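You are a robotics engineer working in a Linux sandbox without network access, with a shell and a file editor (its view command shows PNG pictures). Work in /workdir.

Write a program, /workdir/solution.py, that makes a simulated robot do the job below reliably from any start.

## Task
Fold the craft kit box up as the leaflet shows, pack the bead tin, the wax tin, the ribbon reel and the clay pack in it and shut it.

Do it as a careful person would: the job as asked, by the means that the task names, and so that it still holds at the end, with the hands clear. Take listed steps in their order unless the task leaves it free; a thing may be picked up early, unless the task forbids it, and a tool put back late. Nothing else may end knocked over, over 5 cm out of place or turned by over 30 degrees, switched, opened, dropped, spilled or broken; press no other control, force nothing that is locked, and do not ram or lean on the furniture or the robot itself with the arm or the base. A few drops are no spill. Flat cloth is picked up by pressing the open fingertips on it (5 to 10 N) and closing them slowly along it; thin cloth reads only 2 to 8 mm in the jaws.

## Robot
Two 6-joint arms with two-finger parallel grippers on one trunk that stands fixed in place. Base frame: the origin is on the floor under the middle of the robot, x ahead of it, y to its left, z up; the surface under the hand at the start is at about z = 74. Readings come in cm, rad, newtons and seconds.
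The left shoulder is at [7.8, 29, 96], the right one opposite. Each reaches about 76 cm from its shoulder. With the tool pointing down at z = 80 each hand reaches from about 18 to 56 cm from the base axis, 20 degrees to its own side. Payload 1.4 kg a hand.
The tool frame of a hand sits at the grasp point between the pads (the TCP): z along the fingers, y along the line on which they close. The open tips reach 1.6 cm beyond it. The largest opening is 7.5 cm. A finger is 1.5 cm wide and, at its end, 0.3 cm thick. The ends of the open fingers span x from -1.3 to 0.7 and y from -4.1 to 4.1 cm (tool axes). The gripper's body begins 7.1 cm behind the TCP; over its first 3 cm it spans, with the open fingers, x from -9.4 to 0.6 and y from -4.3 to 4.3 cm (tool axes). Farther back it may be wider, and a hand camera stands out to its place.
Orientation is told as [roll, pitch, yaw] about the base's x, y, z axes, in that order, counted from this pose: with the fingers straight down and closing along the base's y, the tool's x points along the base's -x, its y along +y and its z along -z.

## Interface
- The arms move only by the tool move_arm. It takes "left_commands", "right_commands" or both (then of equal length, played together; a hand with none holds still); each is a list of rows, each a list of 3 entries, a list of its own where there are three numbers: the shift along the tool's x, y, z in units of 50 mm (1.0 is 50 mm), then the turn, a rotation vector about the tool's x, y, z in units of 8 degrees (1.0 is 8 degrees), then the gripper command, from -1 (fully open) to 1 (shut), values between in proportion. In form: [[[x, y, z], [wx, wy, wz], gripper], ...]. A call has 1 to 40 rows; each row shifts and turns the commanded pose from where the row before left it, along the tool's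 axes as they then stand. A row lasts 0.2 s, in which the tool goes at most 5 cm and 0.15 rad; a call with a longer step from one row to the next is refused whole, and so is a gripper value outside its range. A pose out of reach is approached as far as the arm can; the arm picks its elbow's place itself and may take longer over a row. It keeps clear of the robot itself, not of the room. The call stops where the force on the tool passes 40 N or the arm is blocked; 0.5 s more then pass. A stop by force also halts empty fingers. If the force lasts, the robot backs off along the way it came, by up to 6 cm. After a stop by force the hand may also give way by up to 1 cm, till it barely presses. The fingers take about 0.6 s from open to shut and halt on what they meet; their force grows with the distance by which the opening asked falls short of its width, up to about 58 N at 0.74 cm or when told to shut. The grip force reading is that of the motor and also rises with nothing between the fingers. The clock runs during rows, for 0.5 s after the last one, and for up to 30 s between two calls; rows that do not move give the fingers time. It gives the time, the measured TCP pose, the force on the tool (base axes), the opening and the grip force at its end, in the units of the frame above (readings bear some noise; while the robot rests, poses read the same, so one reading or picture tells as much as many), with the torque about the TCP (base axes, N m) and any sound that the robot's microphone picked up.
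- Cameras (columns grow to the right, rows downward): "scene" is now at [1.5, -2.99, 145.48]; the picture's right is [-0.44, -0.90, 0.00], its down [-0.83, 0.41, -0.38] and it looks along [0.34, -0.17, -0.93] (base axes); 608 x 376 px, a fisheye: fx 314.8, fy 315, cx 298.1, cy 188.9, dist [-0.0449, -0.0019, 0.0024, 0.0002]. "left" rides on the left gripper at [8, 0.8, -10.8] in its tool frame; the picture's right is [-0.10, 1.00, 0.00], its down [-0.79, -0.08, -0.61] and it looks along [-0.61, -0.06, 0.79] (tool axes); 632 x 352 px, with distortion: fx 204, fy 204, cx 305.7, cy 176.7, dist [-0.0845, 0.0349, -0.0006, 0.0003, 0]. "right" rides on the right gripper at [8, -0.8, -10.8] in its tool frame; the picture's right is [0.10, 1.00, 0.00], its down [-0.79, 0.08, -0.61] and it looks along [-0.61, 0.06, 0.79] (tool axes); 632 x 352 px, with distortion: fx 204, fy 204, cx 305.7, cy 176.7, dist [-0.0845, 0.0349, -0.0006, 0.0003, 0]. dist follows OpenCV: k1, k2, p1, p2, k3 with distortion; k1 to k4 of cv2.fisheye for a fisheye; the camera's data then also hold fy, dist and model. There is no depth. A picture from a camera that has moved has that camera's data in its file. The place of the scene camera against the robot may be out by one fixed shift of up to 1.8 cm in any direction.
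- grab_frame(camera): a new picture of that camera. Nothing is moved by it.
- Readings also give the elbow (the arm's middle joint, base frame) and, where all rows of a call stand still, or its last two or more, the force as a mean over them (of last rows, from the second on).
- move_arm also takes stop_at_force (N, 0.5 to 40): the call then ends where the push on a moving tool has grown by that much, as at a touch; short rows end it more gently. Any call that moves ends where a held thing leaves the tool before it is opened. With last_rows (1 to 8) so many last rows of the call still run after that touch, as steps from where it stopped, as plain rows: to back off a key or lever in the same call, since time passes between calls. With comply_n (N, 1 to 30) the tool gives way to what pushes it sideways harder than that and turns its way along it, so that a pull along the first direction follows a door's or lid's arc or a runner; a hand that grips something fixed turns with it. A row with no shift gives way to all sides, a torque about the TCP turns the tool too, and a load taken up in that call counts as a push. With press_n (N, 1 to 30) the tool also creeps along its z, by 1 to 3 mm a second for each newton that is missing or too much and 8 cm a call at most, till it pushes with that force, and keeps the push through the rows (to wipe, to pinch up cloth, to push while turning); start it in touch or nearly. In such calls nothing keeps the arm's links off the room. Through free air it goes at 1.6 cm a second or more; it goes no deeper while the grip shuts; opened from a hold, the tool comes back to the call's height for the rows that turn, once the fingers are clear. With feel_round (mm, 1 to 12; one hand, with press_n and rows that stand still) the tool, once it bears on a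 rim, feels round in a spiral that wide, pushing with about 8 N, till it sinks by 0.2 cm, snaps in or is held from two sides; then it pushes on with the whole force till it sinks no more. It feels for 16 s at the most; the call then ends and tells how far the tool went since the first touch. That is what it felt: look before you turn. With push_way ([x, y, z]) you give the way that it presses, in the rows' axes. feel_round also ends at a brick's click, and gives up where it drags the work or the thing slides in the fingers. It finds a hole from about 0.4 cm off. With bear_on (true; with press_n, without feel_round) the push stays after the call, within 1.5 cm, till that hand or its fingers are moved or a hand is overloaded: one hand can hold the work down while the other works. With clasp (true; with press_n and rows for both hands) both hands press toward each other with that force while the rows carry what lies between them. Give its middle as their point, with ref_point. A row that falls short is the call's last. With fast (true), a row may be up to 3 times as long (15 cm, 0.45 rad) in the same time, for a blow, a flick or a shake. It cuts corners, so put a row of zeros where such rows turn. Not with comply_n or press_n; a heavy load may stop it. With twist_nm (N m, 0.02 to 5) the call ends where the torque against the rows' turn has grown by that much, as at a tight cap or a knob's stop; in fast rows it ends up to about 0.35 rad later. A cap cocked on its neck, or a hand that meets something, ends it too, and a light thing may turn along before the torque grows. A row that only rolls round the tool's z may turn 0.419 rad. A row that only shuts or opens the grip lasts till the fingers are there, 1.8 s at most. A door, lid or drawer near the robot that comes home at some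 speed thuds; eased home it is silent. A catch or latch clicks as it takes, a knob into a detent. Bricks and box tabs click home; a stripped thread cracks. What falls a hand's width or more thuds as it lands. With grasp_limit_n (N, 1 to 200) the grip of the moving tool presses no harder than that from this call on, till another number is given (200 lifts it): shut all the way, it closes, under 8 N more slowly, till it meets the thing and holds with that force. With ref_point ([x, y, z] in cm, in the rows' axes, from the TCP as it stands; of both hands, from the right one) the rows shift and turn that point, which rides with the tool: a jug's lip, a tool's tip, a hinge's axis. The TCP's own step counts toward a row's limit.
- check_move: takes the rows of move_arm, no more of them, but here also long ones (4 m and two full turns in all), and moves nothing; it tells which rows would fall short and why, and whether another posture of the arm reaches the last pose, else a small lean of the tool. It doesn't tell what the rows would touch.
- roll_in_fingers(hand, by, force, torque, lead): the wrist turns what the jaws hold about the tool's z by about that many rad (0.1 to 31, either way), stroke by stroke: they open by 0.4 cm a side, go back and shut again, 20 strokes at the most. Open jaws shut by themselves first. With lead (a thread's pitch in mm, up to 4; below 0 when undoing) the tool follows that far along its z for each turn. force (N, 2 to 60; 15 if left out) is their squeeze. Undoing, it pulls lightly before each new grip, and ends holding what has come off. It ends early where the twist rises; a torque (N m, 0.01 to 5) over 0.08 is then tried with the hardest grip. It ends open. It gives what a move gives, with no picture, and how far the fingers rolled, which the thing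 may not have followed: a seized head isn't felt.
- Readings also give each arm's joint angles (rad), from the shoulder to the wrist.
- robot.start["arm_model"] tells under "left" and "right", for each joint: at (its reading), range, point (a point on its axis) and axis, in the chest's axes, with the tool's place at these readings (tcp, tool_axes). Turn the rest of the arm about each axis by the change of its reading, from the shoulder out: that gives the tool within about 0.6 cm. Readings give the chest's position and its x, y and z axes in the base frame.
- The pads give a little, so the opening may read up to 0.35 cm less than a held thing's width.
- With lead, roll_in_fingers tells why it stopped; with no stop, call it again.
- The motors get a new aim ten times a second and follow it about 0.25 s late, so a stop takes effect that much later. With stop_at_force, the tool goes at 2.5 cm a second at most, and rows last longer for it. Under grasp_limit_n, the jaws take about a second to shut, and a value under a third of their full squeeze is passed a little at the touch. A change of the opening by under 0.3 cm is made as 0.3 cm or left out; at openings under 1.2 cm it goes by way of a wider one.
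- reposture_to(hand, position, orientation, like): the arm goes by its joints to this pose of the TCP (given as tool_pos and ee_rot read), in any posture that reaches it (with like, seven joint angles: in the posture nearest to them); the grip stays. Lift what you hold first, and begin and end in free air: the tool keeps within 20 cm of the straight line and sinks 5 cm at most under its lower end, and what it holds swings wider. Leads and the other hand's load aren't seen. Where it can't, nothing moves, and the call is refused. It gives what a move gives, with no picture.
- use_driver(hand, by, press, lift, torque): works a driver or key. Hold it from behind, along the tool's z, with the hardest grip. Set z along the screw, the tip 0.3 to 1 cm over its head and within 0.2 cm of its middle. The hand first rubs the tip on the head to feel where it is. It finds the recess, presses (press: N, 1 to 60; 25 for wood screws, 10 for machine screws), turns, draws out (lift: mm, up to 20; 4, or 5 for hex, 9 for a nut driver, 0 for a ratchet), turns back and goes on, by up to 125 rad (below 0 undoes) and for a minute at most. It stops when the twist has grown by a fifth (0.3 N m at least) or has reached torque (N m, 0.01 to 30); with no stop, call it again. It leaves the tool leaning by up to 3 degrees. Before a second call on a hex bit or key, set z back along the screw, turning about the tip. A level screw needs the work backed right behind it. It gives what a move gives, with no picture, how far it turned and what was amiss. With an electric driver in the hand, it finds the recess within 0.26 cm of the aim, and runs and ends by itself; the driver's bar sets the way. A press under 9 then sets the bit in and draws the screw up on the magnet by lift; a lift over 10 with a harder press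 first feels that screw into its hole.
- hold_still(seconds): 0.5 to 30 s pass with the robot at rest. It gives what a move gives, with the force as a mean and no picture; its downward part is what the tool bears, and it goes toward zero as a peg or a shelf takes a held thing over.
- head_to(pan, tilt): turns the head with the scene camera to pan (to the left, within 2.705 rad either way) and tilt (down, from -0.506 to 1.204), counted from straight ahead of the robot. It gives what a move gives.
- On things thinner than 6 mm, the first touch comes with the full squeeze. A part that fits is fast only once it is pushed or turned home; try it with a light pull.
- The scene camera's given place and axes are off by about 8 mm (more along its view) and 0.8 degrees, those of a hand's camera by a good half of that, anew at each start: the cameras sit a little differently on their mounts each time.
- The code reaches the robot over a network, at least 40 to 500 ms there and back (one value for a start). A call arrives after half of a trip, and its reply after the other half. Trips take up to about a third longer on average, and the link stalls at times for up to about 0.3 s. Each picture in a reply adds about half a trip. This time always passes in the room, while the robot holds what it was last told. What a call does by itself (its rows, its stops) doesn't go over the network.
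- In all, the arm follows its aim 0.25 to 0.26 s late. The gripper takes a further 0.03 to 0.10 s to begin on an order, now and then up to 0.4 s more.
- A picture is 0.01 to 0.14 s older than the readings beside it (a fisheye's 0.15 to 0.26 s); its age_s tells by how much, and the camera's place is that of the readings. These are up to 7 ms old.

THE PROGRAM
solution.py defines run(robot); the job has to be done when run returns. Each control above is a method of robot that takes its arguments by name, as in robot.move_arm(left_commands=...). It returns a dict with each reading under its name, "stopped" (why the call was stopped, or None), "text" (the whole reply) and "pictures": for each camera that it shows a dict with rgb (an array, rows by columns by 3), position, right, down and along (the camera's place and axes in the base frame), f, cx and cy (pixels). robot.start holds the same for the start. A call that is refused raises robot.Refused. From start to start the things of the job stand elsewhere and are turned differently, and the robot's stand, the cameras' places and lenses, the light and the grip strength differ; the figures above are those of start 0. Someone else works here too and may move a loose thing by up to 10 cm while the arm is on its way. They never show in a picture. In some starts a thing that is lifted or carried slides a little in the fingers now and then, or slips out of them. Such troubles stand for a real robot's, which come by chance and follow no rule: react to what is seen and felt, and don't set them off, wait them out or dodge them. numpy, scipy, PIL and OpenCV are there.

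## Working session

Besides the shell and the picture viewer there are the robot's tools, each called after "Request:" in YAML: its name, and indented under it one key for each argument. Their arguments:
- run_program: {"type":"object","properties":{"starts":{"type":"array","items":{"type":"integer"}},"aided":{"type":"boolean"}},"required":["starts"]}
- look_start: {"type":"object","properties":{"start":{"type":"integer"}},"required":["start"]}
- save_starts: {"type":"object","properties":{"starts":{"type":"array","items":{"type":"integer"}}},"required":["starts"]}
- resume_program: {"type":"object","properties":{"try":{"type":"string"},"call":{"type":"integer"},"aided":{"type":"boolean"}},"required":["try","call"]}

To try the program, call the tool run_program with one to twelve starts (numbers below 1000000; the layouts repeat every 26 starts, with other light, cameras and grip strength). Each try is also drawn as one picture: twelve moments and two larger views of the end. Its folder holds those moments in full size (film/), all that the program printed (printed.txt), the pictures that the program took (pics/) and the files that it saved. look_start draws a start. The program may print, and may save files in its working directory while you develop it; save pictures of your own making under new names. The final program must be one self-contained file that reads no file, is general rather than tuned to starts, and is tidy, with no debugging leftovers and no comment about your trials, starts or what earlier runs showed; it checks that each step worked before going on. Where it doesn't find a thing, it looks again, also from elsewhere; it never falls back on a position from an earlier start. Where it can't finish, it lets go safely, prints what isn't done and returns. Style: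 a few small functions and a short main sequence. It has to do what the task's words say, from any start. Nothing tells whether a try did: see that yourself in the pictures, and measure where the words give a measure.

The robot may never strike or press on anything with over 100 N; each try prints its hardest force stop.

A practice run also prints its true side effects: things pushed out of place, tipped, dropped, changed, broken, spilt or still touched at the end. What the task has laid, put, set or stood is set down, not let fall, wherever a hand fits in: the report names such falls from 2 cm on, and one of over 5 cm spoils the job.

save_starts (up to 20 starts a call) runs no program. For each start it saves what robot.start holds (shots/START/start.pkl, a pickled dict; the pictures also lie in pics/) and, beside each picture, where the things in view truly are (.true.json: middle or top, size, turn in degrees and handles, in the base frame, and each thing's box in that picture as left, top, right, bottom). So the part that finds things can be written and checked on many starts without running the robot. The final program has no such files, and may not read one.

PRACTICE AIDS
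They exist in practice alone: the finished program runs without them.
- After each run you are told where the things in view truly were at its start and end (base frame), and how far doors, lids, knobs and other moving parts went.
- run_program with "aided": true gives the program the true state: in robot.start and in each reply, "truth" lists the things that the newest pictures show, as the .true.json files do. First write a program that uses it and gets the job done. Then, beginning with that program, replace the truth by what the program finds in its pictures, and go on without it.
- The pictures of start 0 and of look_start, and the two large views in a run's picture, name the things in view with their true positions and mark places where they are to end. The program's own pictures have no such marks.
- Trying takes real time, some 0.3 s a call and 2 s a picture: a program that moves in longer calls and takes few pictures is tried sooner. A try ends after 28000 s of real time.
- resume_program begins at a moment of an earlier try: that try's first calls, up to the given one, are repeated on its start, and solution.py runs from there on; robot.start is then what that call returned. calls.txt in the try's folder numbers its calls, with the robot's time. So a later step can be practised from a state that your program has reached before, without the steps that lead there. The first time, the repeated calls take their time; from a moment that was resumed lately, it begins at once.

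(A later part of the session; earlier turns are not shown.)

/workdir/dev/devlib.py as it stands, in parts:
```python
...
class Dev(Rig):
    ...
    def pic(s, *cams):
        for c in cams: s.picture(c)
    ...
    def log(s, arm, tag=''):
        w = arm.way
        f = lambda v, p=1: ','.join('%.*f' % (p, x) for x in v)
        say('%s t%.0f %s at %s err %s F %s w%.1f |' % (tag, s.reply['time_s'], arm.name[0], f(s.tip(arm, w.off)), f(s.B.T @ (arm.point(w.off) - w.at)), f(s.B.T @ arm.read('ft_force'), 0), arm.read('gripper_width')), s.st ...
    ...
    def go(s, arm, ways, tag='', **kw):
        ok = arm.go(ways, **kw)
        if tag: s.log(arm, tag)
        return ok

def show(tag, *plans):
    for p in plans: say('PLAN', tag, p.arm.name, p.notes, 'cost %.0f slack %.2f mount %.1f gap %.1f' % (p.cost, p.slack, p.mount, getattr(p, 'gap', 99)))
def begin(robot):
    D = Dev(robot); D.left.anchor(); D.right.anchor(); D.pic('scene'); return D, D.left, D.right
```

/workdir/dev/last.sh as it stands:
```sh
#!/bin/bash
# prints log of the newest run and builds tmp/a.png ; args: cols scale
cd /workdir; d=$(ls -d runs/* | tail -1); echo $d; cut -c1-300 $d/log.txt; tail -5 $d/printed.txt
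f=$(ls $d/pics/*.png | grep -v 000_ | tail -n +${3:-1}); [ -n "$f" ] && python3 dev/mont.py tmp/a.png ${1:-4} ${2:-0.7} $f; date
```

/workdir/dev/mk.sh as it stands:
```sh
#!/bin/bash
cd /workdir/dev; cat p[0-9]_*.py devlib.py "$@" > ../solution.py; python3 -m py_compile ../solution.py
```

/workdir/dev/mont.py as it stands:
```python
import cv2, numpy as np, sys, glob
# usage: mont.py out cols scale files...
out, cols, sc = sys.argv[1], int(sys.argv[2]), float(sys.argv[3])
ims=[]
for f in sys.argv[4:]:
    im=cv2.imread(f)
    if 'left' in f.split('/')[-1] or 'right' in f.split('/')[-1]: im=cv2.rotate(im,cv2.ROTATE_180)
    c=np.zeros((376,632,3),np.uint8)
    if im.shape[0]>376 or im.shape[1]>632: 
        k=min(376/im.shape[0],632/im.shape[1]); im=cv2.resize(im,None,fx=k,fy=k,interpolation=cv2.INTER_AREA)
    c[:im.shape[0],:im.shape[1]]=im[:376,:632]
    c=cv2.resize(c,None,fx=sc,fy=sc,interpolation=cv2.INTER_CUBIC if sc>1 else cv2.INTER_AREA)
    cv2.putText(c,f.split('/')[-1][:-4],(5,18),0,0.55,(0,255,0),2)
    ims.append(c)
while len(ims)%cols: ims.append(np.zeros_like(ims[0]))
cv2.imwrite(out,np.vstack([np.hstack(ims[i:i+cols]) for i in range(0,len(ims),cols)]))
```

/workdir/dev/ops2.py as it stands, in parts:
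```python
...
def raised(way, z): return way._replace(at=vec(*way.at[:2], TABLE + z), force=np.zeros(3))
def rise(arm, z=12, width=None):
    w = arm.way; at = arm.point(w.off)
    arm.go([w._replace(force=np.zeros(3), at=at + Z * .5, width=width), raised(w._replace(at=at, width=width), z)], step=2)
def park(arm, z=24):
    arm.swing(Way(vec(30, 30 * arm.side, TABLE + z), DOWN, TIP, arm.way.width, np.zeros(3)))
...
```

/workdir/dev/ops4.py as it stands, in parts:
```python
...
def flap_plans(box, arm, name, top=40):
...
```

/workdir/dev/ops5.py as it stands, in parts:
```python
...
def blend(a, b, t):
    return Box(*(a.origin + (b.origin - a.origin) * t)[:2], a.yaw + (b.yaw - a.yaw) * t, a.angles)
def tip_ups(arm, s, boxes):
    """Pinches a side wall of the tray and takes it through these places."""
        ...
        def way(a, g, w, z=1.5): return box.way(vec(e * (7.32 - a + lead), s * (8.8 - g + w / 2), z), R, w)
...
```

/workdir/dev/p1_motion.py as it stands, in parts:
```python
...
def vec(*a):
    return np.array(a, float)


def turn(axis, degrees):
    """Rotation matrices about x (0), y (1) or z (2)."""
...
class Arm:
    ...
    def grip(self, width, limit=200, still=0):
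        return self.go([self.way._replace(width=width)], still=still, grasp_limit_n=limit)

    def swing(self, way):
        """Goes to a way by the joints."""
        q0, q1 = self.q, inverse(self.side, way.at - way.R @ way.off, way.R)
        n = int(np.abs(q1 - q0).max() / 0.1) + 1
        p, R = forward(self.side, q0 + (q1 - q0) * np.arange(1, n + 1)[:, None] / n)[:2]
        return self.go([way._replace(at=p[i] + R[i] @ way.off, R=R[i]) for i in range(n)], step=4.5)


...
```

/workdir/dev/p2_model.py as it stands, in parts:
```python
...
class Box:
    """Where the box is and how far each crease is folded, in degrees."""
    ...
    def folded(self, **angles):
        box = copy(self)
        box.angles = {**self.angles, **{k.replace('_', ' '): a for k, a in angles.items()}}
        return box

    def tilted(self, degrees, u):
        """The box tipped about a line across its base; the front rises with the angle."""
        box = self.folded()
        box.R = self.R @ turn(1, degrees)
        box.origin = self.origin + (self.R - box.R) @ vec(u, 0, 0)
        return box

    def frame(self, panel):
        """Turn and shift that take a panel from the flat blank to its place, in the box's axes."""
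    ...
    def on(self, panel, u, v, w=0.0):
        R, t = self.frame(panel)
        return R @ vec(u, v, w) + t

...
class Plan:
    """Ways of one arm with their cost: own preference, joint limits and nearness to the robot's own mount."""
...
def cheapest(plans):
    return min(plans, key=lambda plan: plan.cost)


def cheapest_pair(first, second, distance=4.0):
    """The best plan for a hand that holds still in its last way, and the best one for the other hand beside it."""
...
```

```bash
cd /workdir/dev; for f in e23 e24 e25 e26 e27 e28 vz dry; do echo "#### $f"; cat $f.py; done; cat ../runs/035*/log.txt
```

```text
#### e23
def run(robot):
    D, L, R = begin(robot)
    park(R)
    for name, key in (('left side', 'LS'), ('right side', 'RS')):
        p = cheapest(flap_plans(D.box, L, name)); way = p.notes['way']; d = 4.8
        L.swing(way(-d, 8, 15, 7.5)); L.go([way(-d, 1.3, 15, 7.5), way(-d, .3, 18, 7.5, 30)], step=1.3); D.log(L, 'pin')
        def press(S, N=30):
            L.go([way(-d, .3, 35, 5, N), way(-d, .3, 35, 2.5, N)._replace(width=0)], step=.6, still=3, grasp_limit_n=S); D.log(L, 'S%d' % S)
        def release():
            L.go([way(-d, .3, 20, 7.5, 20)], step=1, grasp_limit_n=200); D.log(L, 'rel')
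        if key == 'LS':
            press(12); press(20); press(30, 35); release(); press(20); D.call('hold_still', seconds=20); D.log(L, 'held'); release(); D.call('hold_still', seconds=10); D.log(L, 'later')
        else:
            for k in range(4): press(15); release()
        L.go([way(-d, 1, 20, 7.5), way(-d, 8, 10, 7.5)], step=2)
    park(L); D.pic('scene')
#### e24
def run(robot):
    D, L, R = begin(robot)
    for s, worker, holder, es in ((1, L, R, (-1, 1)), (-1, R, L, (1, -1))):
        park(worker)
        box = D.box; goals = {-1: Box(47, 14, -5), 1: Box(33, 14, -8)}
        hold = cheapest(wall_grips(box, holder, -s, us=(-3, 0), rolls=(5,), then=goals.values())); show('hold', hold)
        take(holder, hold); settle(holder); D.log(holder, 'held')
        for e in es:
            D.go(holder, [carried(holder.way, D.box, goals[e])], 'moved'); D.pic('scene')
            w = cheapest(p.keep_from(last(holding(holder))) for p in ear_sweeps(D.box, worker, s, e, end=125)); show('ear', w)
            worker.swing(raised(w.ways[0], 12))
            D.go(worker, w.ways[:2], '', step=1.5)
            D.go(worker, w.ways[2:9], 'swept')
            D.go(worker, w.ways[9:], 'out', step=1.5)
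            w = cheapest(p.keep_from(last(holding(holder))) for p in ear_presses(D.box, worker, s, e)); show('press', w)
            worker.swing(w.ways[0]); D.go(worker, w.ways[1:2], step=1.5)
            for k in range(2, 7): D.go(worker, [w.ways[k]], 'p%d' % k, still=2 * (k == 6))
            D.pic(worker.name)
            D.go(worker, w.ways[7:], 'out'); rise(worker, 14)
        park(worker)
        holder.grip(5); rise(holder); D.log(holder, 'free')
    park(L); D.pic('scene')
#### e25
def front(D, L, R):
    box, goal = D.box, Box(46, 15, -2, D.box.angles)
    hold, w = cheapest_pair(wall_grips(box, L, 1, us=(2, 3), rolls=(0,), then=[goal.tilted(18, 7.65), goal]), roll_overs(goal, R)); show('front', hold, w)
    take(L, hold, 200); settle(L); D.log(L, 'held')
    D.go(L, [carried(L.way, D.box, goal)], 'moved'); D.pic('scene')
    box = D.box; grip = L.way
    w = cheapest(p.keep_from(last(holding(L))) for p in roll_overs(box, R)); show('front', w)
    hs = [carried(grip, box, b) for k, b in enumerate(w.boxes)]
    D.go(L, hs[:1], 'tilt')
    R.swing(raised(w.ways[0], 16)); D.go(R, w.ways[:2], 'down')
    extra = np.zeros(3)
    for k in range(2, len(w.ways)):
        D.together({L: [hs[k]._replace(force=-18 * Z * (k >= 8))], R: [w.ways[k]._replace(force=w.ways[k].force + extra * .7)]})
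        if 8 <= k <= 14: extra = extra * .7 + insist(R)
        else: extra = extra * 0
        D.log(R, 'k%d %s' % (k, D.B.T @ R.way.force))
    R.grip(0, 25); D.log(R, 'squeezed'); D.pic('right')
    R.grip(3); D.log(R, 'open')
def run(robot):
    D, L, R = begin(robot)
    p = cheapest(wall_grips(D.box, R, -1, us=(0, -3), rolls=(-4,))); take(R, p); D.log(R, 'nudge'); R.grip(5); rise(R); park(R); D.log(R, 'free')
    front(D, L, R)
    rise(R, 14); park(R)
    D.go(L, [carried(L.way, D.box, Box(42, 16, 2))], 'moved'); L.grip(4); rise(L, 12); D.pic('scene')
    box = D.box
    p = cheapest(tip_ups(L, 1, tipping(box, Box(23.5, 17, 8)))); show('tip', p); say(p.floor)
    L.swing(raised(p.ways[0], 12)); L.go(p.ways[:3], step=1.5); L.grip(0); D.log(L, 'held')
    for k, w in enumerate(p.ways[3:]):
        D.go(L, [w], 'k%d' % k)
        if k in (2, 6): D.pic('scene')
    L.grip(4); D.log(L, 'open'); rise(L, 22); D.log(L, 'up'); park(L); D.pic('scene', 'left'); D.log(L, 'end')
    say([(n, t.get('now')) for n, t in D.T.items() if 'lid' in n or 'tuck' in n])
#### e26
def run(robot):
    D, L, R = begin(robot)
    L.way = L.way._replace(width=0); R.way = R.way._replace(width=4.2)
    L.go([L.way._replace(force=-15 * Z)]); box = D.box
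    O = lambda l: turn(1, -l) @ turn(0, 10) @ turn(2, 90)
    def way(l, w, z, u=-7.65): return box.way(vec(u + w / 2 - .15, -3, z), O(l), w)
    D.go(R, [way(0, 4.2, 1.0)], 'low')
    D.go(R, [way(0, 2.4, .9)], 'in')
    for S in (25, 40, 200):
        D.go(R, [way(0, 2, .9)._replace(width=0)], 'S%d' % S, still=3, grasp_limit_n=S)
        if width(R) < 1.2: break
    for l in (6, 12, -4, 12):
        if width(R) < 1.2: break
        D.go(R, [way(l, 1.6, 1.1)._replace(width=0)], 'l%d' % l, step=.5)
    D.pic('right'); R.grip(3); D.log(R, 'open')
    rise(R, 14); park(R)
    L.go([L.way._replace(force=0 * Z)])
    D.go(L, [carried(L.way, D.box, Box(42, 16, 2))], 'moved'); L.grip(4); rise(L, 12); D.pic('scene')
    box = D.box; end = Box(25, 17, 8)
    p = cheapest(tip_ups(L, 1, tipping(box, end) + [end.tilted(30, 7.65), Box(28, 17, 8).tilted(15, 7.65), Box(29, 17, 8)])); show('tip', p); say(p.floor)
    L.swing(raised(p.ways[0], 12)); L.go(p.ways[:3], step=1.5); L.grip(0); D.log(L, 'held')
    for k, w in enumerate(p.ways[3:]):
        D.go(L, [w], 'k%d' % k)
    L.grip(4); D.log(L, 'open'); rise(L, 22); D.log(L, 'up'); park(L); D.pic('scene', 'left'); D.log(L, 'end')
    say([(n, t.get('now')) for n, t in D.T.items() if 'lid' in n or 'tuck' in n])
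#### e27
def run(robot):
    D, L, R = begin(robot)
    park(L); D.pic('scene', 'left'); say([n[14:] for n in D.T])
    for name in ('right wing', 'left wing', 'tuck'):
        for k in range(5):
            p = cheapest(flap_plans(D.box, L, name)); th = D.box.angles[name]
            if k == 0: say({a: b for a, b in p.notes.items() if a != 'way'}, p.cost, p.slack)
            if th > 86 or name == 'tuck' and k == 3: break
            cycle(D, L, p, name, th if name != 'tuck' or th else (0, 25, 60)[k])
            D.pic('left')
    park(L); D.pic('scene'); say([n[14:] for n in D.T])
#### e28
def run(robot):
    D, L, R = begin(robot); D.pic('left')
    box = D.box; e = box.angles['back']
    states = [(e, 0, 0), (45, 0, .5), (60, 0, .7), (75, 0, 1), (89, 0, 1), (90, 15, 1.5), (90, 30, 1.5), (90, 45, 1.5), (90, 58, 1.5), (90, 66, 1.5), (90, 72, 2), (90, 78, 2), (90, 84, 3), (90, 90, 4), (90, 90, 12)]
    w = cheapest(lid_pushes(box, L, states)); h = cheapest(p.keep_from((w.balls[0][8], w.balls[1])) for p in front_grips(box, R)); show('close', w, h)
    R.swing(raised(h.ways[0], 14)); R.go(h.ways); R.grip(0, 20); D.log(R, 'hold')
    L.swing(w.ways[0]); L.go(w.ways[1:2])
    for k in range(2, len(w.ways)):
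        if k == 9: R.grip(4); rise(R, 8); R.go([R.way._replace(at=R.way.at + vec(0, -12, 3))], step=2)
        D.go(L, [w.ways[k]], str(states[k - 2]))
        if k >= 10: D.pic('right')
    rise(L, 18); D.log(L, 'off'); D.pic('right', 'left'); park(L); park(R); D.pic('scene'); D.log(L, 'end')
#### vz
exec(open('/workdir/dev/p1_motion.py').read())
import pickle,sys
np.set_printoptions(precision=2, suppress=True, linewidth=200)
def proj(P,X):
    Q=(X-np.array(P['position']))@np.array([P['right'],P['down'],P['along']]).T; k=P['dist']
    if P['model']=='radial':
        x,y=Q[...,0]/np.maximum(Q[...,2],1e-3),Q[...,1]/np.maximum(Q[...,2],1e-3); r2=x*x+y*y; g=1+k[0]*r2+k[1]*r2*r2
        x,y=x*g+2*k[2]*x*y+k[3]*(r2+2*x*x),y*g+k[2]*(r2+2*y*y)+2*k[3]*x*y
    else:
        r=np.hypot(Q[...,0],Q[...,1])+1e-9; th=np.arctan2(r,Q[...,2]); td=th*(1+k[0]*th**2+k[1]*th**4+k[2]*th**6+k[3]*th**8); x,y=td*Q[...,0]/r,td*Q[...,1]/r
    return np.stack([P['f']*x+P['cx'],P['fy']*y+P['cy']],-1)
def rect(P,o,a,b,ra,rb,sc,grid=2):
    A,B=np.meshgrid(np.arange(ra[0],ra[1],1/sc),np.arange(rb[1],rb[0],-1/sc))
    m=proj(P,o+A[...,None]*a+B[...,None]*b).astype('f')
    im=cv2.remap(P['rgb'][...,::-1].copy(),m[...,0],m[...,1],cv2.INTER_CUBIC)
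    if grid:
      for x in range(int(ra[0]),int(ra[1])+1):
        for y in range(int(rb[0]),int(rb[1])+1):
            if x%grid==0 and y%grid==0: cv2.circle(im,(int((x-ra[0])*sc),int((rb[1]-y)*sc)),2 if x%10==0 and y%10==0 else 1,(255,0,0) if x and y else (0,0,255),-1)
    return im
#### dry
# offline check of planners: python3 dev/dry.py  (exec solution.py, fake arms)
exec(open('/workdir/solution.py').read().replace("LOG = open('log.txt', 'w')","import sys; LOG = sys.stdout"))
class A:
    def __init__(s,n): s.name=n; s.side=1 if n=='left' else -1
L,R=A('left'),A('right')
PLAN close left {'v': 0, 'pitch': 20} cost 9 slack 0.24 mount 2.3 gap 99.0
PLAN close right {'v': -4, 'flip': 1, 'slant': 40} cost 25 slack 0.85 mount 1.1 gap 5.6
hold t996 r at -7.7,-4.0,2.0 err -0.4,-0.1,-0.2 F 0,0,4 w0.9 | box 30.1 14.0 74.2 y7 t0 LS92 lw86 lbe88 T81 I99 F90 B32 tk69 rbe86 rfe90 RS89
(32.1, 0, 0) t1003 l at 25.8,0.3,7.6 err 0.1,0.3,-0.4 F 4,-1,2 w0.0 | box 30.1 14.1 74.2 y7 t0 tk73 rw72
(45, 0, 0.5) t1005 l at 22.7,0.2,11.0 err -0.3,0.2,-0.4 F 3,-1,0 w0.0 | box 30.1 14.1 74.2 y7 t0 L1 tk70
(60, 0, 0.7) t1006 l at 18.5,0.2,14.0 err -0.4,0.2,-0.5 F 2,-1,0 w0.0 | box 30.1 14.1 74.2 y7 t0 L2 rbe87
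(75, 0, 1) t1008 l at 13.4,0.2,16.0 err -0.6,0.2,-0.4 F 3,-1,0 w0.0 | box 30.1 14.1 74.2 y7 t0 L4 rbe88
(89, 0, 1) t1010 l at 8.6,0.2,16.8 err -0.7,0.2,-0.3 F 2,-1,-0 w0.0 | box 30.1 14.1 74.2 y7 t0 L6 rbe89
(90, 15, 1.5) t1012 l at 5.1,0.4,16.2 err -0.7,0.4,-0.2 F 3,-1,1 w0.0 | box 30.0 14.1 74.2 y7 t0 L16 rbe90
(90, 30, 1.5) t1014 l at 2.8,-0.0,15.0 err -0.2,0.1,-0.2 F 3,-2,-0 w0.0 | box 30.0 14.2 74.2 y7 t0 L29 B90
(90, 45, 1.5) t1021 l at 16.3,-1.1,13.2 err -0.5,0.4,-0.2 F 1,-1,0 w0.0 | box 14.6 8.7 73.5 y24 t7 lbe90 T80 L12 B50 tk69 rbe87
(90, 58, 1.5) t1022 l at 16.6,-2.5,12.3 err 0.9,-1.0,1.0 F 5,-1,8 w0.0 | box 14.0 8.7 74.2 y25 t0 T81 I98 L28 B43
(90, 66, 1.5) t1024 l at 15.5,-2.5,10.7 err 0.6,-1.2,0.9 F 3,-1,4 w0.0 | box 14.0 8.7 74.2 y25 t0 L68 B13
(90, 72, 2) t1025 l at 15.0,-2.4,9.7 err 0.4,-1.3,1.0 F 1,1,11 w0.0 | box 13.9 8.7 74.3 y25 t1 L84 B1
(90, 78, 2) t1027 l at 14.2,-2.5,9.6 err -0.1,-1.4,2.1 F 4,1,22 w0.0 | box 13.9 8.7 74.3 y25 t1 L86
(90, 84, 3) t1028 l at 13.0,-1.8,6.4 err -1.1,0.2,0.1 F 1,1,10 w0.0 | box 13.7 8.9 74.3 y28 t1 lbe89 L92
(90, 90, 4) t1030 l at 13.0,-1.9,6.3 err -1.1,0.1,1.2 F 1,3,18 w0.0 | box 13.7 8.9 74.3 y28 t1 
(90, 90, 12) t1032 l at 12.9,-1.9,6.2 err -1.1,0.1,1.1 F 2,4,25 w0.0 | box 13.7 8.9 74.3 y28 t1 
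off t1034 l at 11.1,0.2,18.2 err -0.1,-0.4,0.2 F 0,0,-1 w0.0 | box 15.6 9.1 71.7 y19 t31 L51 B20
end t1043 l at 20.3,15.0,24.2 err -0.1,-0.0,0.2 F -1,1,-1 w0.0 | box 15.6 9.1 71.6 y19 t31 L50
```

```bash
cd /workdir; cat runs/033*/log.txt | cut -c1-260; cat runs/034*/log.txt | cut -c1-200; python3 - <<'E'
import pickle,glob
S=pickle.load(open(glob.glob('runs/034*/shots.pkl')[0],'rb'))
for n,t in S[-1]['T'].items(): print(n,t)
E
```

```text
['', '', 'inside', '', '', '', 'left side', 'wall top', 'inner wall', 'left back ear', 'front wall', 'left lid wing', 'back wall', 'lid', 'right side', 'right back ear']
{'flip': 1, 'slant': 0, 'shift': 0, 'length': 3.9} 1.5 0.3
right wing 0 d2.1 | sq t-2 a0 w6.33 g10 x-1.4 | up t17 a6 w4.97 g0 x-1.8 | top t36 a6 w4.05 g0 x-2.1 | shut t31 a6 w0.00 g0 x-2.1 t682 box 25.9 16.1 78.4 y10 t34 LS90 T81 I98 lbe89 F90 lw1 B34 RS89 rbe86 rw6
right wing 6 d2.1 | sq t-2 a6 w6.42 g12 x-1.7 | up t18 a35 w6.10 g10 x-2.2 | top t38 a59 w4.75 g8 x-1.6 | shut t38 a53 w4.33 g10 x-1.2 t705 box 25.4 16.7 78.3 y12 t33 B33 rw24
right wing 24 d2.4 | sq t-2 a24 w6.42 g10 x-2.1 | up t17 a77 w4.67 g0 x-2.4 | top t36 a120 w2.65 g0 x-2.6 | shut t34 a154 w1.18 g19 x-2.5 t727 box 25.6 16.2 78.3 y12 t32 lbe88 B32 rw81
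right wing 81 d4.2 | pin t31 a117 w4.90 g0 x-5.5 | shut t31 a166 w1.55 g0 x-5.7 t739 box 25.9 16.3 78.2 y10 t32 rw66
right wing 66 d4.2 | pin t31 a112 w5.08 g0 x-5.4 | shut t31 a95 w0.00 g13 x-5.6 t750 box 25.9 16.3 78.3 y11 t32 rw72
{'flip': -1, 'slant': 10, 'shift': 0, 'length': 3.9} 1.5 0.5
left wing 1 d2.1 | sq t-2 a1 w5.75 g10 x-0.8 | up t17 a1 w4.25 g0 x-1.3 | top t36 a1 w3.73 g0 x-1.7 | shut t31 a1 w0.00 g44 x-1.7 t774 box 25.7 16.9 78.2 y11 t32 
left wing 1 d2.1 | sq t-2 a1 w6.70 g10 x-1.4 | up t16 a1 w5.17 g0 x-2.0 | top t36 a1 w4.22 g0 x-2.4 | shut t31 a1 w0.00 g45 x-2.4 t797 box 25.6 17.2 78.2 y11 t32 
left wing 1 d2.1 | sq t-2 a1 w6.20 g9 x-1.0 | up t17 a32 w5.75 g12 x-1.6 | top t38 a55 w4.42 g8 x-1.0 | shut t39 a46 w3.65 g16 x0.1 t819 box 25.1 18.1 78.1 y10 t31 lw24 B31
left wing 24 d2.4 | sq t-2 a24 w6.33 g9 x-1.7 | up t18 a50 w5.45 g10 x-2.2 | top t40 a73 w4.00 g9 x-1.4 | shut t39 a62 w3.45 g10 x-0.6 t842 box 24.9 18.0 78.1 y8 t31 lw35
left wing 35 d2.8 | sq t-2 a35 w6.00 g11 x-2.0 | up t17 a92 w3.77 g0 x-2.6 | top t38 a157 w1.00 g3 x-2.7 | shut t35 a154 w0.95 g31 x-2.5 t864 box 24.8 18.6 78.1 y9 t31 lw87
{'flip': 1, 'slant': 0, 'shift': 0, 'length': 3.95} 1.5 0.2
   STOP stopped in row 11 (left hand): the arm was blocked (hand on something outside); the commanded pose is now the 
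   STOP stopped in row 21 (left hand): the arm was blocked (hand on something outside); the commanded pose is now the 
   STOP stopped in row 16 (left hand): the arm was blocked (hand on something outside); the commanded pose is now the 
tuck 0 d2.1 | sq t-3 a0 w4.88 g10 x-1.5 | up t22 a9 w3.60 g0 x-0.2 | top t39 a9 w3.60 g0 x-1.6 | shut t33 a9 w0.00 g4 x-1.6 t899 box 24.2 18.6 78.1 y9 t31 lw86 lid flap9
   STOP stopped in row 10 (left hand): the arm was blocked; the commanded pose is now the measured one
   STOP stopped (left hand): the held thing left the tool; the commanded pose is now the measured one
   STOP stopped in row 16 (left hand): the arm was blocked (hand on something outside); the commanded pose is now the 
tuck 9 d2.1 | sq t-3 a9 w5.10 g10 x-1.3 | up t19 a38 w4.85 g12 x-1.6 | top t41 a53 w3.38 g4 x-0.1 | shut t39 a56 w2.48 g11 x0.4 t932 box 24.0 18.2 78.1 y9 t31 lid flap29
   STOP stopped in row 10 (left hand): the arm was blocked (hand on something outside); the commanded pose is now the 
   STOP stopped in row 16 (left hand): the arm was blocked; the commanded pose is now the measured one
tuck 29 d2.5 | sq t-3 a30 w5.08 g12 x-1.8 | up t17 a79 w3.52 g0 x-2.1 | top t40 a98 w2.62 g1 x-1.2 | shut t36 a123 w0.25 g19 x-0.6 t960 box 23.9 18.0 78.1 y9 t31 lid flap69
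['', '', 'inside', '', '', '', 'left side', 'wall top', 'inner wall', 'left back ear', 'front wall', 'left lid wing', 'back wall', 'lid', 'right side', 'right back ear', 'right lid wing', 'lid flap', '', 'right front ear']
PLAN down left {'u': 2, 'slant': 0} cost 4 slack 0.20 mount 3.8 gap 99.0
held t972 l at 2.4,8.5,4.4 err -0.4,0.0,-0.2 F -0,1,2 w0.2 | box 24.4 18.1 78.2 y13 t32 LS91 T81 I98 F90 lbe88 rfe90 lw86 B32 RS89 rbe86
free t981 l at 1.8,15.9,24.1 err -0.0,0.1,0.1 F 1,0,-0 w4.0 | box 30.1 14.1 74.1 y7 t0 LS92 tk69
craft kit box {'name': 'craft kit box', 'centre': [30.1, 14.1, 74.1], 'size': [17.3, 15.3, 0.3], 'yaw': -83.0, 'tilt': 0, 'foot_top_z': [74.0, 74.3]}
bead tin {'name': 'bead tin', 'centre': [58.1, -12.1, 75.3], 'size': [4.8, 4.8, 1.8], 'yaw': 171.0, 'tilt': 0, 'foot_top_z': [74.4, 76.2]}
craft kit box inside {'name': 'craft kit box inside', 'top': [30.3, 14.1, 74.3], 'size': [14.6, 11.6], 'yaw': -83.0}
wax tin {'name': 'wax tin', 'centre': [48.6, -10.6, 75.3], 'size': [4.2, 4.2, 1.8], 'yaw': 171.0, 'tilt': 0, 'foot_top_z': [74.4, 76.2]}
ribbon reel {'name': 'ribbon reel', 'centre': [56.5, -21.6, 75.3], 'size': [5.0, 5.0, 1.8], 'yaw': 171.0, 'tilt': 0, 'foot_top_z': [74.4, 76.2]}
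clay pack {'name': 'clay pack', 'centre': [47.0, -20.1, 75.3], 'size': [5.6, 3.8, 1.8], 'yaw': 171.0, 'tilt': 0, 'foot_top_z': [74.4, 76.2]}
craft kit box left side {'name': 'craft kit box left side', 'centre': [29.1, 22.6, 76.6], 'moves': 'turns', 'axis': [0.99, 0.12, 0.0], 'pivot': [29.1, 22.7, 74.1], 'now': 91.6, 'shut_open': [90.0, 0.0]}
craft kit box wall top {'name': 'craft kit box wall top', 'centre': [22.8, 13.2, 79.0], 'moves': 'turns', 'axis': [-0.12, 0.99, 0.0], 'pivot': [22.5, 13.2, 79.0], 'now': 80.6, 'shut_open': [90.0, 0.0]}
craft kit box inner wall {'name': 'craft kit box inner wall', 'centre': [23.2, 13.3, 76.7], 'handles': [[23.3, 13.3, 75.1]], 'moves': 'turns', 'axis': [-0.12, 0.99, 0.0], 'pivot': [23.2, 13.3, 79.1], 'now': 98.4, 'shut_open': [90.0, 0.0]}
craft kit box front wall {'name': 'craft kit box front wall', 'centre': [22.5, 13.2, 76.6], 'moves': 'turns', 'axis': [-0.12, 0.99, 0.0], 'pivot': [22.5, 13.2, 74.1], 'now': 89.5, 'shut_open': [90.0, 0.0]}
craft kit box left back ear {'name': 'craft kit box left back ear', 'centre': [36.8, 20.8, 76.5], 'handles': [[37.1, 18.8, 75.4]], 'moves': 'turns', 'axis': [0.0, 0.03, -1.0], 'pivot': [36.4, 23.5, 76.6], 'now': 88.3, 'shut_open': [90.0, 0.0]}
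craft kit box right front ear {'name': 'craft kit box right front ear', 'centre': [23.6, 7.5, 77.4], 'handles': [[23.3, 9.8, 77.0]], 'moves': 'turns', 'axis': [-0.06, 0.02, -1.0], 'pivot': [24.0, 4.6, 77.4], 'now': 89.6, 'shut_open': [90.0, 0.0]}
craft kit box left lid wing {'name': 'craft kit box left lid wing', 'centre': [46.1, 24.4, 82.2], 'handles': [[46.3, 24.5, 84.0]], 'moves': 'turns', 'axis': [0.84, 0.1, 0.53], 'pivot': [46.9, 24.3, 80.5], 'now': 85.8, 'shut_open': [90.0, 0.0]}
craft kit box back wall {'name': 'craft kit box back wall', 'centre': [39.8, 15.2, 75.4], 'moves': 'turns', 'axis': [0.12, -0.99, 0.0], 'pivot': [37.7, 15.0, 74.1], 'now': 32.1, 'shut_open': [90.0, 0.0]}
craft kit box right side {'name': 'craft kit box right side', 'centre': [31.2, 5.4, 76.6], 'moves': 'turns', 'axis': [-0.99, -0.12, 0.0], 'pivot': [31.1, 5.5, 74.1], 'now': 88.7, 'shut_open': [90.0, 0.0]}
craft kit box right back ear {'name': 'craft kit box right back ear', 'centre': [38.3, 9.0, 76.6], 'handles': [[38.2, 11.0, 76.2]], 'moves': 'turns', 'axis': [0.0, -0.02, 1.0], 'pivot': [38.4, 6.3, 76.6], 'now': 85.8, 'shut_open': [90.0, 0.0]}
craft kit box lid {'name': 'craft kit box lid', 'centre': [47.8, 16.2, 80.5], 'moves': 'turns', 'axis': [0.12, -0.99, 0.0], 'pivot': [41.8, 15.5, 76.7], 'now': -0.1, 'shut_open': [90.0, 0.0]}
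craft kit box lid flap {'name': 'craft kit box lid flap', 'centre': [53.4, 16.8, 86.2], 'handles': [[53.2, 16.8, 87.4]], 'moves': 'turns', 'axis': [0.12, -0.99, 0.0], 'pivot': [53.8, 16.9, 84.3], 'now': 69.1, 'shut_open': [90.0, 0.0]}
```

View /workdir/tmp/grid0.png

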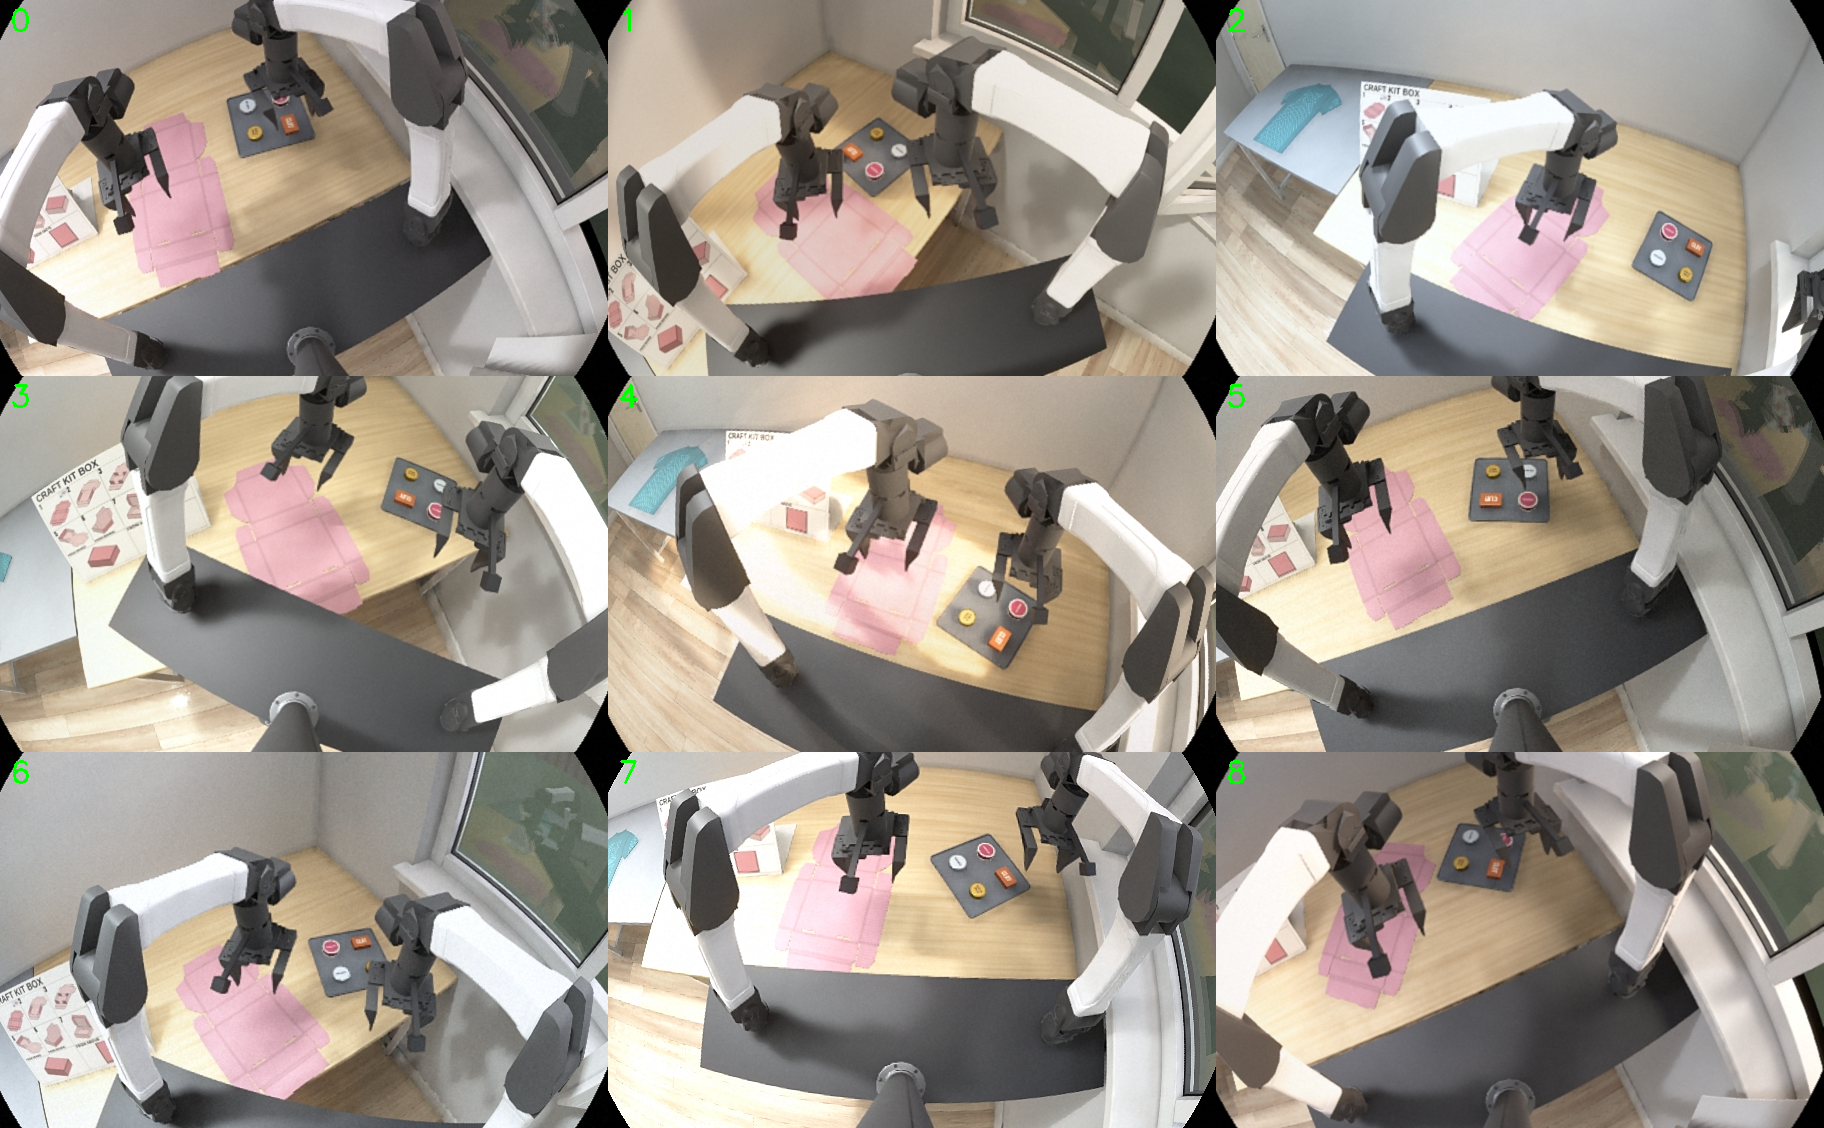

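```bash
cd /workdir; cat > dev/e29.py <<'E'
def run(robot):
    D, L, R = begin(robot)
    for name in ('tuck', 'right wing', 'left wing'):
        p = cheapest(flap_plans(D.box, L, name)); way = p.notes['way']; d = 4.9; N = 20
        L.swing(way(-d, 8, 15, 7.5)); L.go([way(-d, 1.3, 15, 7.5), way(-d, .3, 15, 7.5, N)], step=1.3, grasp_limit_n=200); D.log(L, 'pin')
        D.go(L, [way(-d, .3, 28, 5.5, N)], 'a', step=.6)
        D.go(L, [way(-d, .3, 28, 3.6, N)], 'b', step=.4)
        D.go(L, [way(-d, .3, 20, 2.6, N)], 'c', step=.4, still=1)
        D.go(L, [way(-d, .3, 0, 2.5, N, pin=False)._replace(at=way(-d + 1.25, .3, 0, 2.5).at)], 'flat', step=.6, still=1)
        D.go(L, [way(-d, .3, 25, 2.6, N * .7)], 'r1', step=.6)
        D.go(L, [way(-d, .3, 28, 4.6, N * .7), way(-d, .3, 22, 6, N * .7), way(-d, .3, 20, 7.5, N * .7)], 'r2', step=.25)
        D.go(L, [way(-d, 1, 20, 7.5), way(-d, 8, 10, 7.5)], 'out', step=2)
    park(L); D.pic('scene')
    box = D.box; up = box.tilted(box.angles['back'], 7.65); end = Box(35, 17, 5)
    p = cheapest(tip_ups(L, 1, [up, blend(box, end, .5).tilted(18, 7.65), end])); show('down', p)
    L.swing(raised(p.ways[0], 16)); L.go(p.ways[:3], step=1.5); L.grip(0); D.log(L, 'held')
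    L.go(p.ways[3:]); L.grip(4); rise(L, 22); park(L); D.pic('scene'); D.log(L, 'free')
E
dev/mk.sh ops2.py ops3.py ops4.py ops5.py e29.py; ls runs | tail -3; tail -3 runs/033*/calls.txt | cut -c1-200
```

```text
033_start0
034_start0
035_start0
437 959.7 s grab_frame
438 963.2 s move_arm
439 963.5 s grab_frame
```

Request:
resume_program:
  try: "runs/033_start0"
  call: 439
  aided: true

```text
start 0: the program ran to its end; ended at 1052 s after 40 calls; force stops 0; side effects: none; picture: runs/036_start0/film.png
truly, at the start (base frame, cm): craft kit box middle [37.7, 16.8, 74.1], turned -98.0 degrees; bead tin middle [58.1, -12.1, 75.3], turned 171.0 degrees; craft kit box inside top [37.9, 16.8, 74.3], turned -98.0 degrees; wax tin middle [48.6, -10.6, 75.3], turned 171.0 degrees; ribbon reel middle [56.5, -21.6, 75.3], turned 171.0 degrees; clay pack middle [47.0, -20.1, 75.3], turned 171.0 degrees; craft kit box front wall middle [27.7, 18.3, 74.1], turned to -0.0 degrees (shut 90.0, open 0.0); craft kit box wall top middle [25.0, 18.6, 74.1], turned to -0.0 degrees (shut 90.0, open 0.0); craft kit box right front ear middle [26.0, 7.3, 74.1], turned to -0.0 degrees (shut 90.0, open 0.0); craft kit box inner wall middle [22.3, 19.0, 74.1], turned to -0.0 degrees (shut 90.0, open 0.0); craft kit box right side middle [36.2, 5.9, 74.1], turned to 0.0 degrees (shut 90.0, open 0.0); supplies tray middle [52.6, -16.1, 74.5], turned 171.0 degrees; craft kit box left front ear middle [29.1, 29.2, 74.1], turned to -0.0 degrees (shut 90.0, open 0.0); craft kit box left side middle [39.3, 27.8, 74.1], turned to 0.0 degrees (shut 90.0, open 0.0); craft kit box back wall middle [47.7, 15.4, 74.1], turned to -0.0 degrees (shut 90.0, open 0.0); craft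 kit box right back ear middle [46.1, 4.5, 74.1], turned to 0.0 degrees (shut 90.0, open 0.0)
truly, at the end (base frame, cm): craft kit box middle [35.0, 17.6, 74.1], turned -81.0 degrees; bead tin middle [58.1, -12.1, 75.3], turned 171.0 degrees; craft kit box inside top [35.2, 17.6, 74.3], turned -81.0 degrees; wax tin middle [48.6, -10.6, 75.3], turned 171.0 degrees; ribbon reel middle [56.5, -21.6, 75.3], turned 171.0 degrees; clay pack middle [47.0, -20.1, 75.3], turned 171.0 degrees; craft kit box left side middle [33.7, 26.1, 76.6], turned to 91.6 degrees (shut 90.0, open 0.0); craft kit box wall top middle [27.7, 16.5, 79.0], turned to 80.7 degrees (shut 90.0, open 0.0); craft kit box inner wall middle [28.1, 16.5, 76.7], turned to 98.4 degrees (shut 90.0, open 0.0); craft kit box left back ear middle [41.4, 24.5, 76.5], turned to 88.3 degrees (shut 90.0, open 0.0); craft kit box front wall middle [27.4, 16.4, 76.6], turned to 89.5 degrees (shut 90.0, open 0.0); craft kit box left lid wing middle [50.8, 28.1, 82.1], turned to 96.4 degrees (shut 90.0, open 0.0); craft kit box back wall middle [44.6, 19.1, 75.4], turned to 31.8 degrees (shut 90.0, open 0.0); craft kit box lid middle [52.7, 20.3, 80.4], turned to -0.4 degrees (shut 90.0, open 0.0); craft kit box right back ear middle [43.4, 12.8, 76.6], turned to 85.7 degrees (shut 90.0, open 0.0); craft kit box right side middle [36.3, 9.0, 76.6], turned to 88.7 degrees (shut 90.0, open 0.0)
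truly, parts that move: craft kit box front wall turns from 90 (shut) to 0 (open) degrees: -0 at the start, -0 to 89.5 on the way, 89.5 at the end; craft kit box wall top turns from 90 (shut) to 0 (open) degrees: -0 at the start, -0 to 80.7 on the way, 80.7 at the end; craft kit box right front ear turns from 90 (shut) to 0 (open) degrees: -0 at the start, -0 to 89.6 on the way, 89.6 at the end; craft kit box inner wall turns from 90 (shut) to 0 (open) degrees: -0 at the start, -0 to 98.4 on the way, 98.4 at the end; craft kit box right side turns from 90 (shut) to 0 (open) degrees: 0 at the start, 0 to 88.7 on the way, 88.7 at the end; craft kit box left front ear turns from 90 (shut) to 0 (open) degrees: -0 at the start, -0 to -0 on the way, -0 at the end; craft kit box left side turns from 90 (shut) to 0 (open) degrees: 0 at the start, 0 to 91.6 on the way, 91.6 at the end; craft kit box back wall turns from 90 (shut) to 0 (open) degrees: -0 at the start, -0 to 31.8 on the way, 31.8 at the end
```

```bash
cd /workdir; dev/last.sh 3 1; tail -1 $(ls -d runs/* | tail -1)/calls.txt
```

```text
runs/036_start0
pin t972 l at 20.3,0.1,0.1 err -0.5,0.2,-0.2 F -1,-0,22 w7.5 | box 23.8 18.0 78.1 y9 t31 LS90 T81 I98 F90 lbe88 rfe90 lw86 B32 RS89 rbe86 tk70 rw72
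a t974 l at 19.8,0.0,0.2 err -0.9,0.0,-0.1 F 0,-1,22 w5.4 | box 23.9 18.0 78.1 y9 t31 tk108
b t975 l at 20.1,0.0,0.2 err -0.8,0.0,-0.1 F -0,-1,21 w3.6 | box 23.8 18.0 78.1 y9 t31 tk139
c t978 l at 20.4,0.1,0.2 err -0.4,0.1,-0.1 F -1,-0,22 w2.5 | box 23.8 18.0 78.1 y9 t31 tk162
flat t980 l at 21.9,0.2,0.3 err -0.2,0.2,-0.0 F -2,-0,22 w2.5 | box 23.8 18.0 78.1 y9 t31 tk172
r1 t984 l at 20.4,-0.1,0.5 err -0.5,-0.1,0.2 F 0,0,15 w2.5 | box 23.8 18.0 78.1 y9 t31 tk160
r2 t987 l at 20.6,0.2,0.3 err -0.2,0.3,-0.0 F -1,0,16 w7.5 | box 23.8 18.0 78.2 y9 t31 tk99
out t989 l at 21.3,-0.2,8.0 err 0.5,-0.2,0.0 F -0,0,-0 w7.5 | box 23.8 18.0 78.2 y9 t31 
pin t996 l at 19.3,-3.1,-0.1 err -0.6,0.2,-0.4 F -1,0,22 w7.5 | box 23.8 18.0 78.2 y9 t32 rw73
a t998 l at 19.2,-3.0,-0.0 err -0.6,0.3,-0.3 F 2,-0,18 w5.3 | box 23.9 18.0 78.2 y9 t32 rw109
b t1000 l at 19.3,-3.2,-0.1 err -0.6,0.1,-0.4 F -1,-2,16 w3.5 | box 23.8 18.0 78.2 y9 t32 rw139
c t1002 l at 19.1,-3.6,-0.0 err -0.7,-0.4,-0.3 F -0,0,18 w2.8 | box 23.9 18.0 78.2 y9 t32 rw157
flat t1005 l at 19.0,-5.0,0.2 err -0.8,-0.5,-0.1 F -1,1,20 w2.5 | box 23.9 18.0 78.2 y9 t32 rw172
r1 t1008 l at 19.3,-3.2,0.1 err -0.5,0.1,-0.2 F 0,-1,11 w2.4 | box 23.9 18.0 78.2 y9 t32 rw159
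r2 t1011 l at 19.4,-3.6,0.1 err -0.5,-0.3,-0.2 F -1,-1,12 w7.5 | box 23.8 18.0 78.2 y9 t32 rw99
out t1013 l at 19.7,-3.3,7.9 err -0.1,-0.1,-0.1 F -1,0,-0 w7.5 | box 23.9 18.0 78.2 y9 t32 
pin t1018 l at 19.4,3.4,-0.1 err -0.4,0.1,-0.4 F -0,-1,22 w7.5 | box 23.9 18.0 78.2 y9 t32 
a t1020 l at 20.1,3.0,-0.0 err 0.3,-0.3,-0.3 F -3,3,21 w5.4 | box 23.9 18.0 78.1 y9 t31 lw99 B31 tk88
b t1021 l at 20.3,3.2,-0.1 err 0.3,-0.1,-0.4 F -3,4,20 w3.5 | box 23.8 18.0 78.1 y9 t31 lw125 tk87
c t1023 l at 20.4,3.7,0.1 err 0.4,0.4,-0.2 F 2,-1,19 w2.8 | box 23.8 18.0 78.1 y9 t31 lw145
flat t1026 l at 20.4,5.1,0.2 err 0.5,0.6,-0.1 F 2,-2,18 w2.5 | box 23.8 18.0 78.1 y9 t31 lw172
r1 t1029 l at 20.3,3.3,0.0 err 0.3,0.0,-0.3 F -0,0,13 w2.5 | box 23.8 18.0 78.1 y9 t31 lw150
r2 t1032 l at 20.3,3.7,0.2 err 0.4,0.4,-0.1 F 3,0,14 w7.5 | box 23.8 18.0 78.1 y9 t31 lw96 tk84
out t1034 l at 19.6,3.3,7.7 err -0.3,0.0,-0.3 F -2,-0,0 w7.5 | box 23.9 18.0 78.1 y9 t31 
PLAN down left {'u': 0, 'slant': 10} cost 2 slack 0.34 mount 3.1 gap 99.0
held t1042 l at 0.7,8.5,5.4 err -0.3,-0.1,-0.3 F 1,1,3 w0.2 | box 24.5 18.1 78.1 y13 t31 LS91 B32
free t1051 l at -3.0,12.9,24.0 err -0.0,-0.1,0.0 F 0,-0,-1 w4.0 | box 35.0 17.6 74.1 y9 t0 LS92
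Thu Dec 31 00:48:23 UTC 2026
479 1051.3 s grab_frame
```

```bash
cd /workdir; cat >> dev/ops5.py <<'E'
def flatten(arm, plan, d=4.9, N=20):
    way = plan.notes['way']
    arm.swing(way(-d, 8, 15, 7.5)); arm.go([way(-d, 1.3, 15, 7.5), way(-d, .3, 15, 7.5, N)], step=1.3, grasp_limit_n=200)
    arm.go([way(-d, .3, 28, 5.5, N), way(-d, .3, 28, 3.6, N), way(-d, .3, 20, 2.6, N), way(-d + 1.25, .3, 0, 2.5, N, pin=False), way(-d, .3, 25, 2.6, N * .7)], step=.5)
    arm.go([way(-d, .3, 28, 4.6, N * .7), way(-d, .3, 22, 6, N * .7), way(-d, .3, 20, 7.5, N * .7)], step=.25)
    arm.go([way(-d, 1, 20, 7.5), way(-d, 8, 10, 7.5)], step=2)
def backstops(box, arm):
    for v in (-3, 0):
        for flip in (1, -1):
            for lean in (20, 30):
                for slant in range(-40, 41, 10):
                    R = turn(1, -lean) @ turn(0, slant) @ turn(2, 90 * flip); at = vec(-8.3, v, 1.8)
                    yield Plan(arm, [box.way(at + vec(-2, 0, 7), R, 0), box.way(at - vec(1.5, 0, 0), R, 0), box.way(at, R, 0)], abs(slant) * .1, v=v, flip=flip, slant=slant, lean=lean)
def lid_pushes(box, arm, states):
    for v in (0, 3):
      for yaw in (0, 45, 90, -45, -90):
       for roll in (0, 15, -15):
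        for first_pitch in range(0, 41, 10):
            ways = []
            for back, lid, force in states:
                pitch = first_pitch * np.interp(back + lid, [45, 100], [1, 0]); R = turn(0, roll) @ turn(1, -pitch) @ turn(2, yaw)
                b = box.folded(back=back, lid=lid); corner = b.on('lid', 26.75, v, -.15)
                if back + lid < 95: at = corner + vec(1.0 + 2.2 * np.tan(np.radians(pitch)), 0, -2.2)
                else: at = b.on('lid', 24.2, v, -.15) + vec(np.interp(lid, [45, 80], [1, 0]), 0, 0)
                ways.append(box.way(at, R, 0, b.frame('lid')[0] @ vec(0, 0, force)))
            first = ways[0]._replace(at=ways[0].at + box.R @ vec(2.5, 0, 0), force=np.zeros(3))
            yield Plan(arm, [first._replace(at=first.at + 8 * Z), first] + ways, first_pitch * .3 + abs(roll) * .1, v=v, pitch=first_pitch, yaw=yaw, roll=roll)
E
cat > dev/e30.py <<'E'
def run(robot):
    D, L, R = begin(robot)
    for name in ('right wing', 'left wing', 'tuck'):
        flatten(L, cheapest(flap_plans(D.box, L, name))); D.log(L, name)
    park(L); D.pic('scene')
    box = D.box; up = box.tilted(box.angles['back'], 7.65); end = Box(36, 17, 5)
    p = cheapest(tip_ups(L, 1, [up, blend(box, end, .5).tilted(18, 7.65), end])); show('down', p)
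    L.swing(raised(p.ways[0], 16)); L.go(p.ways[:3], step=1.5); L.grip(0); D.log(L, 'held')
    L.go(p.ways[3:]); L.grip(4); rise(L, 22); park(L); D.pic('scene'); D.log(L, 'free')
    box = D.box; e = box.angles['back']
    states = [(e, 0, 0), (45, 0, .5), (60, 0, .7), (75, 0, 1), (89, 0, 1), (90, 15, 1.5), (90, 30, 1.5), (90, 45, 1.5), (90, 58, 1.5), (90, 66, 1.5), (90, 72, 2), (90, 78, 2), (90, 84, 3), (90, 90, 4), (90, 90, 12)]
    h, w = cheapest_pair(backstops(box, R), lid_pushes(box, L, states), 2); show('close', w, h)
    R.swing(raised(h.ways[0], 14)); R.go(h.ways); D.log(R, 'hold')
    L.swing(w.ways[0]); L.go(w.ways[1:2])
    for k in range(2, len(w.ways)):
        D.go(L, [w.ways[k]], str(states[k - 2]))
        if k in (10, 12, 14): D.pic('scene')
    D.go(L, [w.ways[-3]], 'back'); D.go(L, [w.ways[-5]], 'back')
    rise(L, 18); D.log(L, 'off'); D.pic('scene'); rise(R, 18); D.pic('right', 'left'); park(L); park(R); D.pic('scene'); D.log(L, 'end')
E
dev/mk.sh ops2.py ops3.py ops4.py ops5.py e30.py
```

```text
(no output)
```

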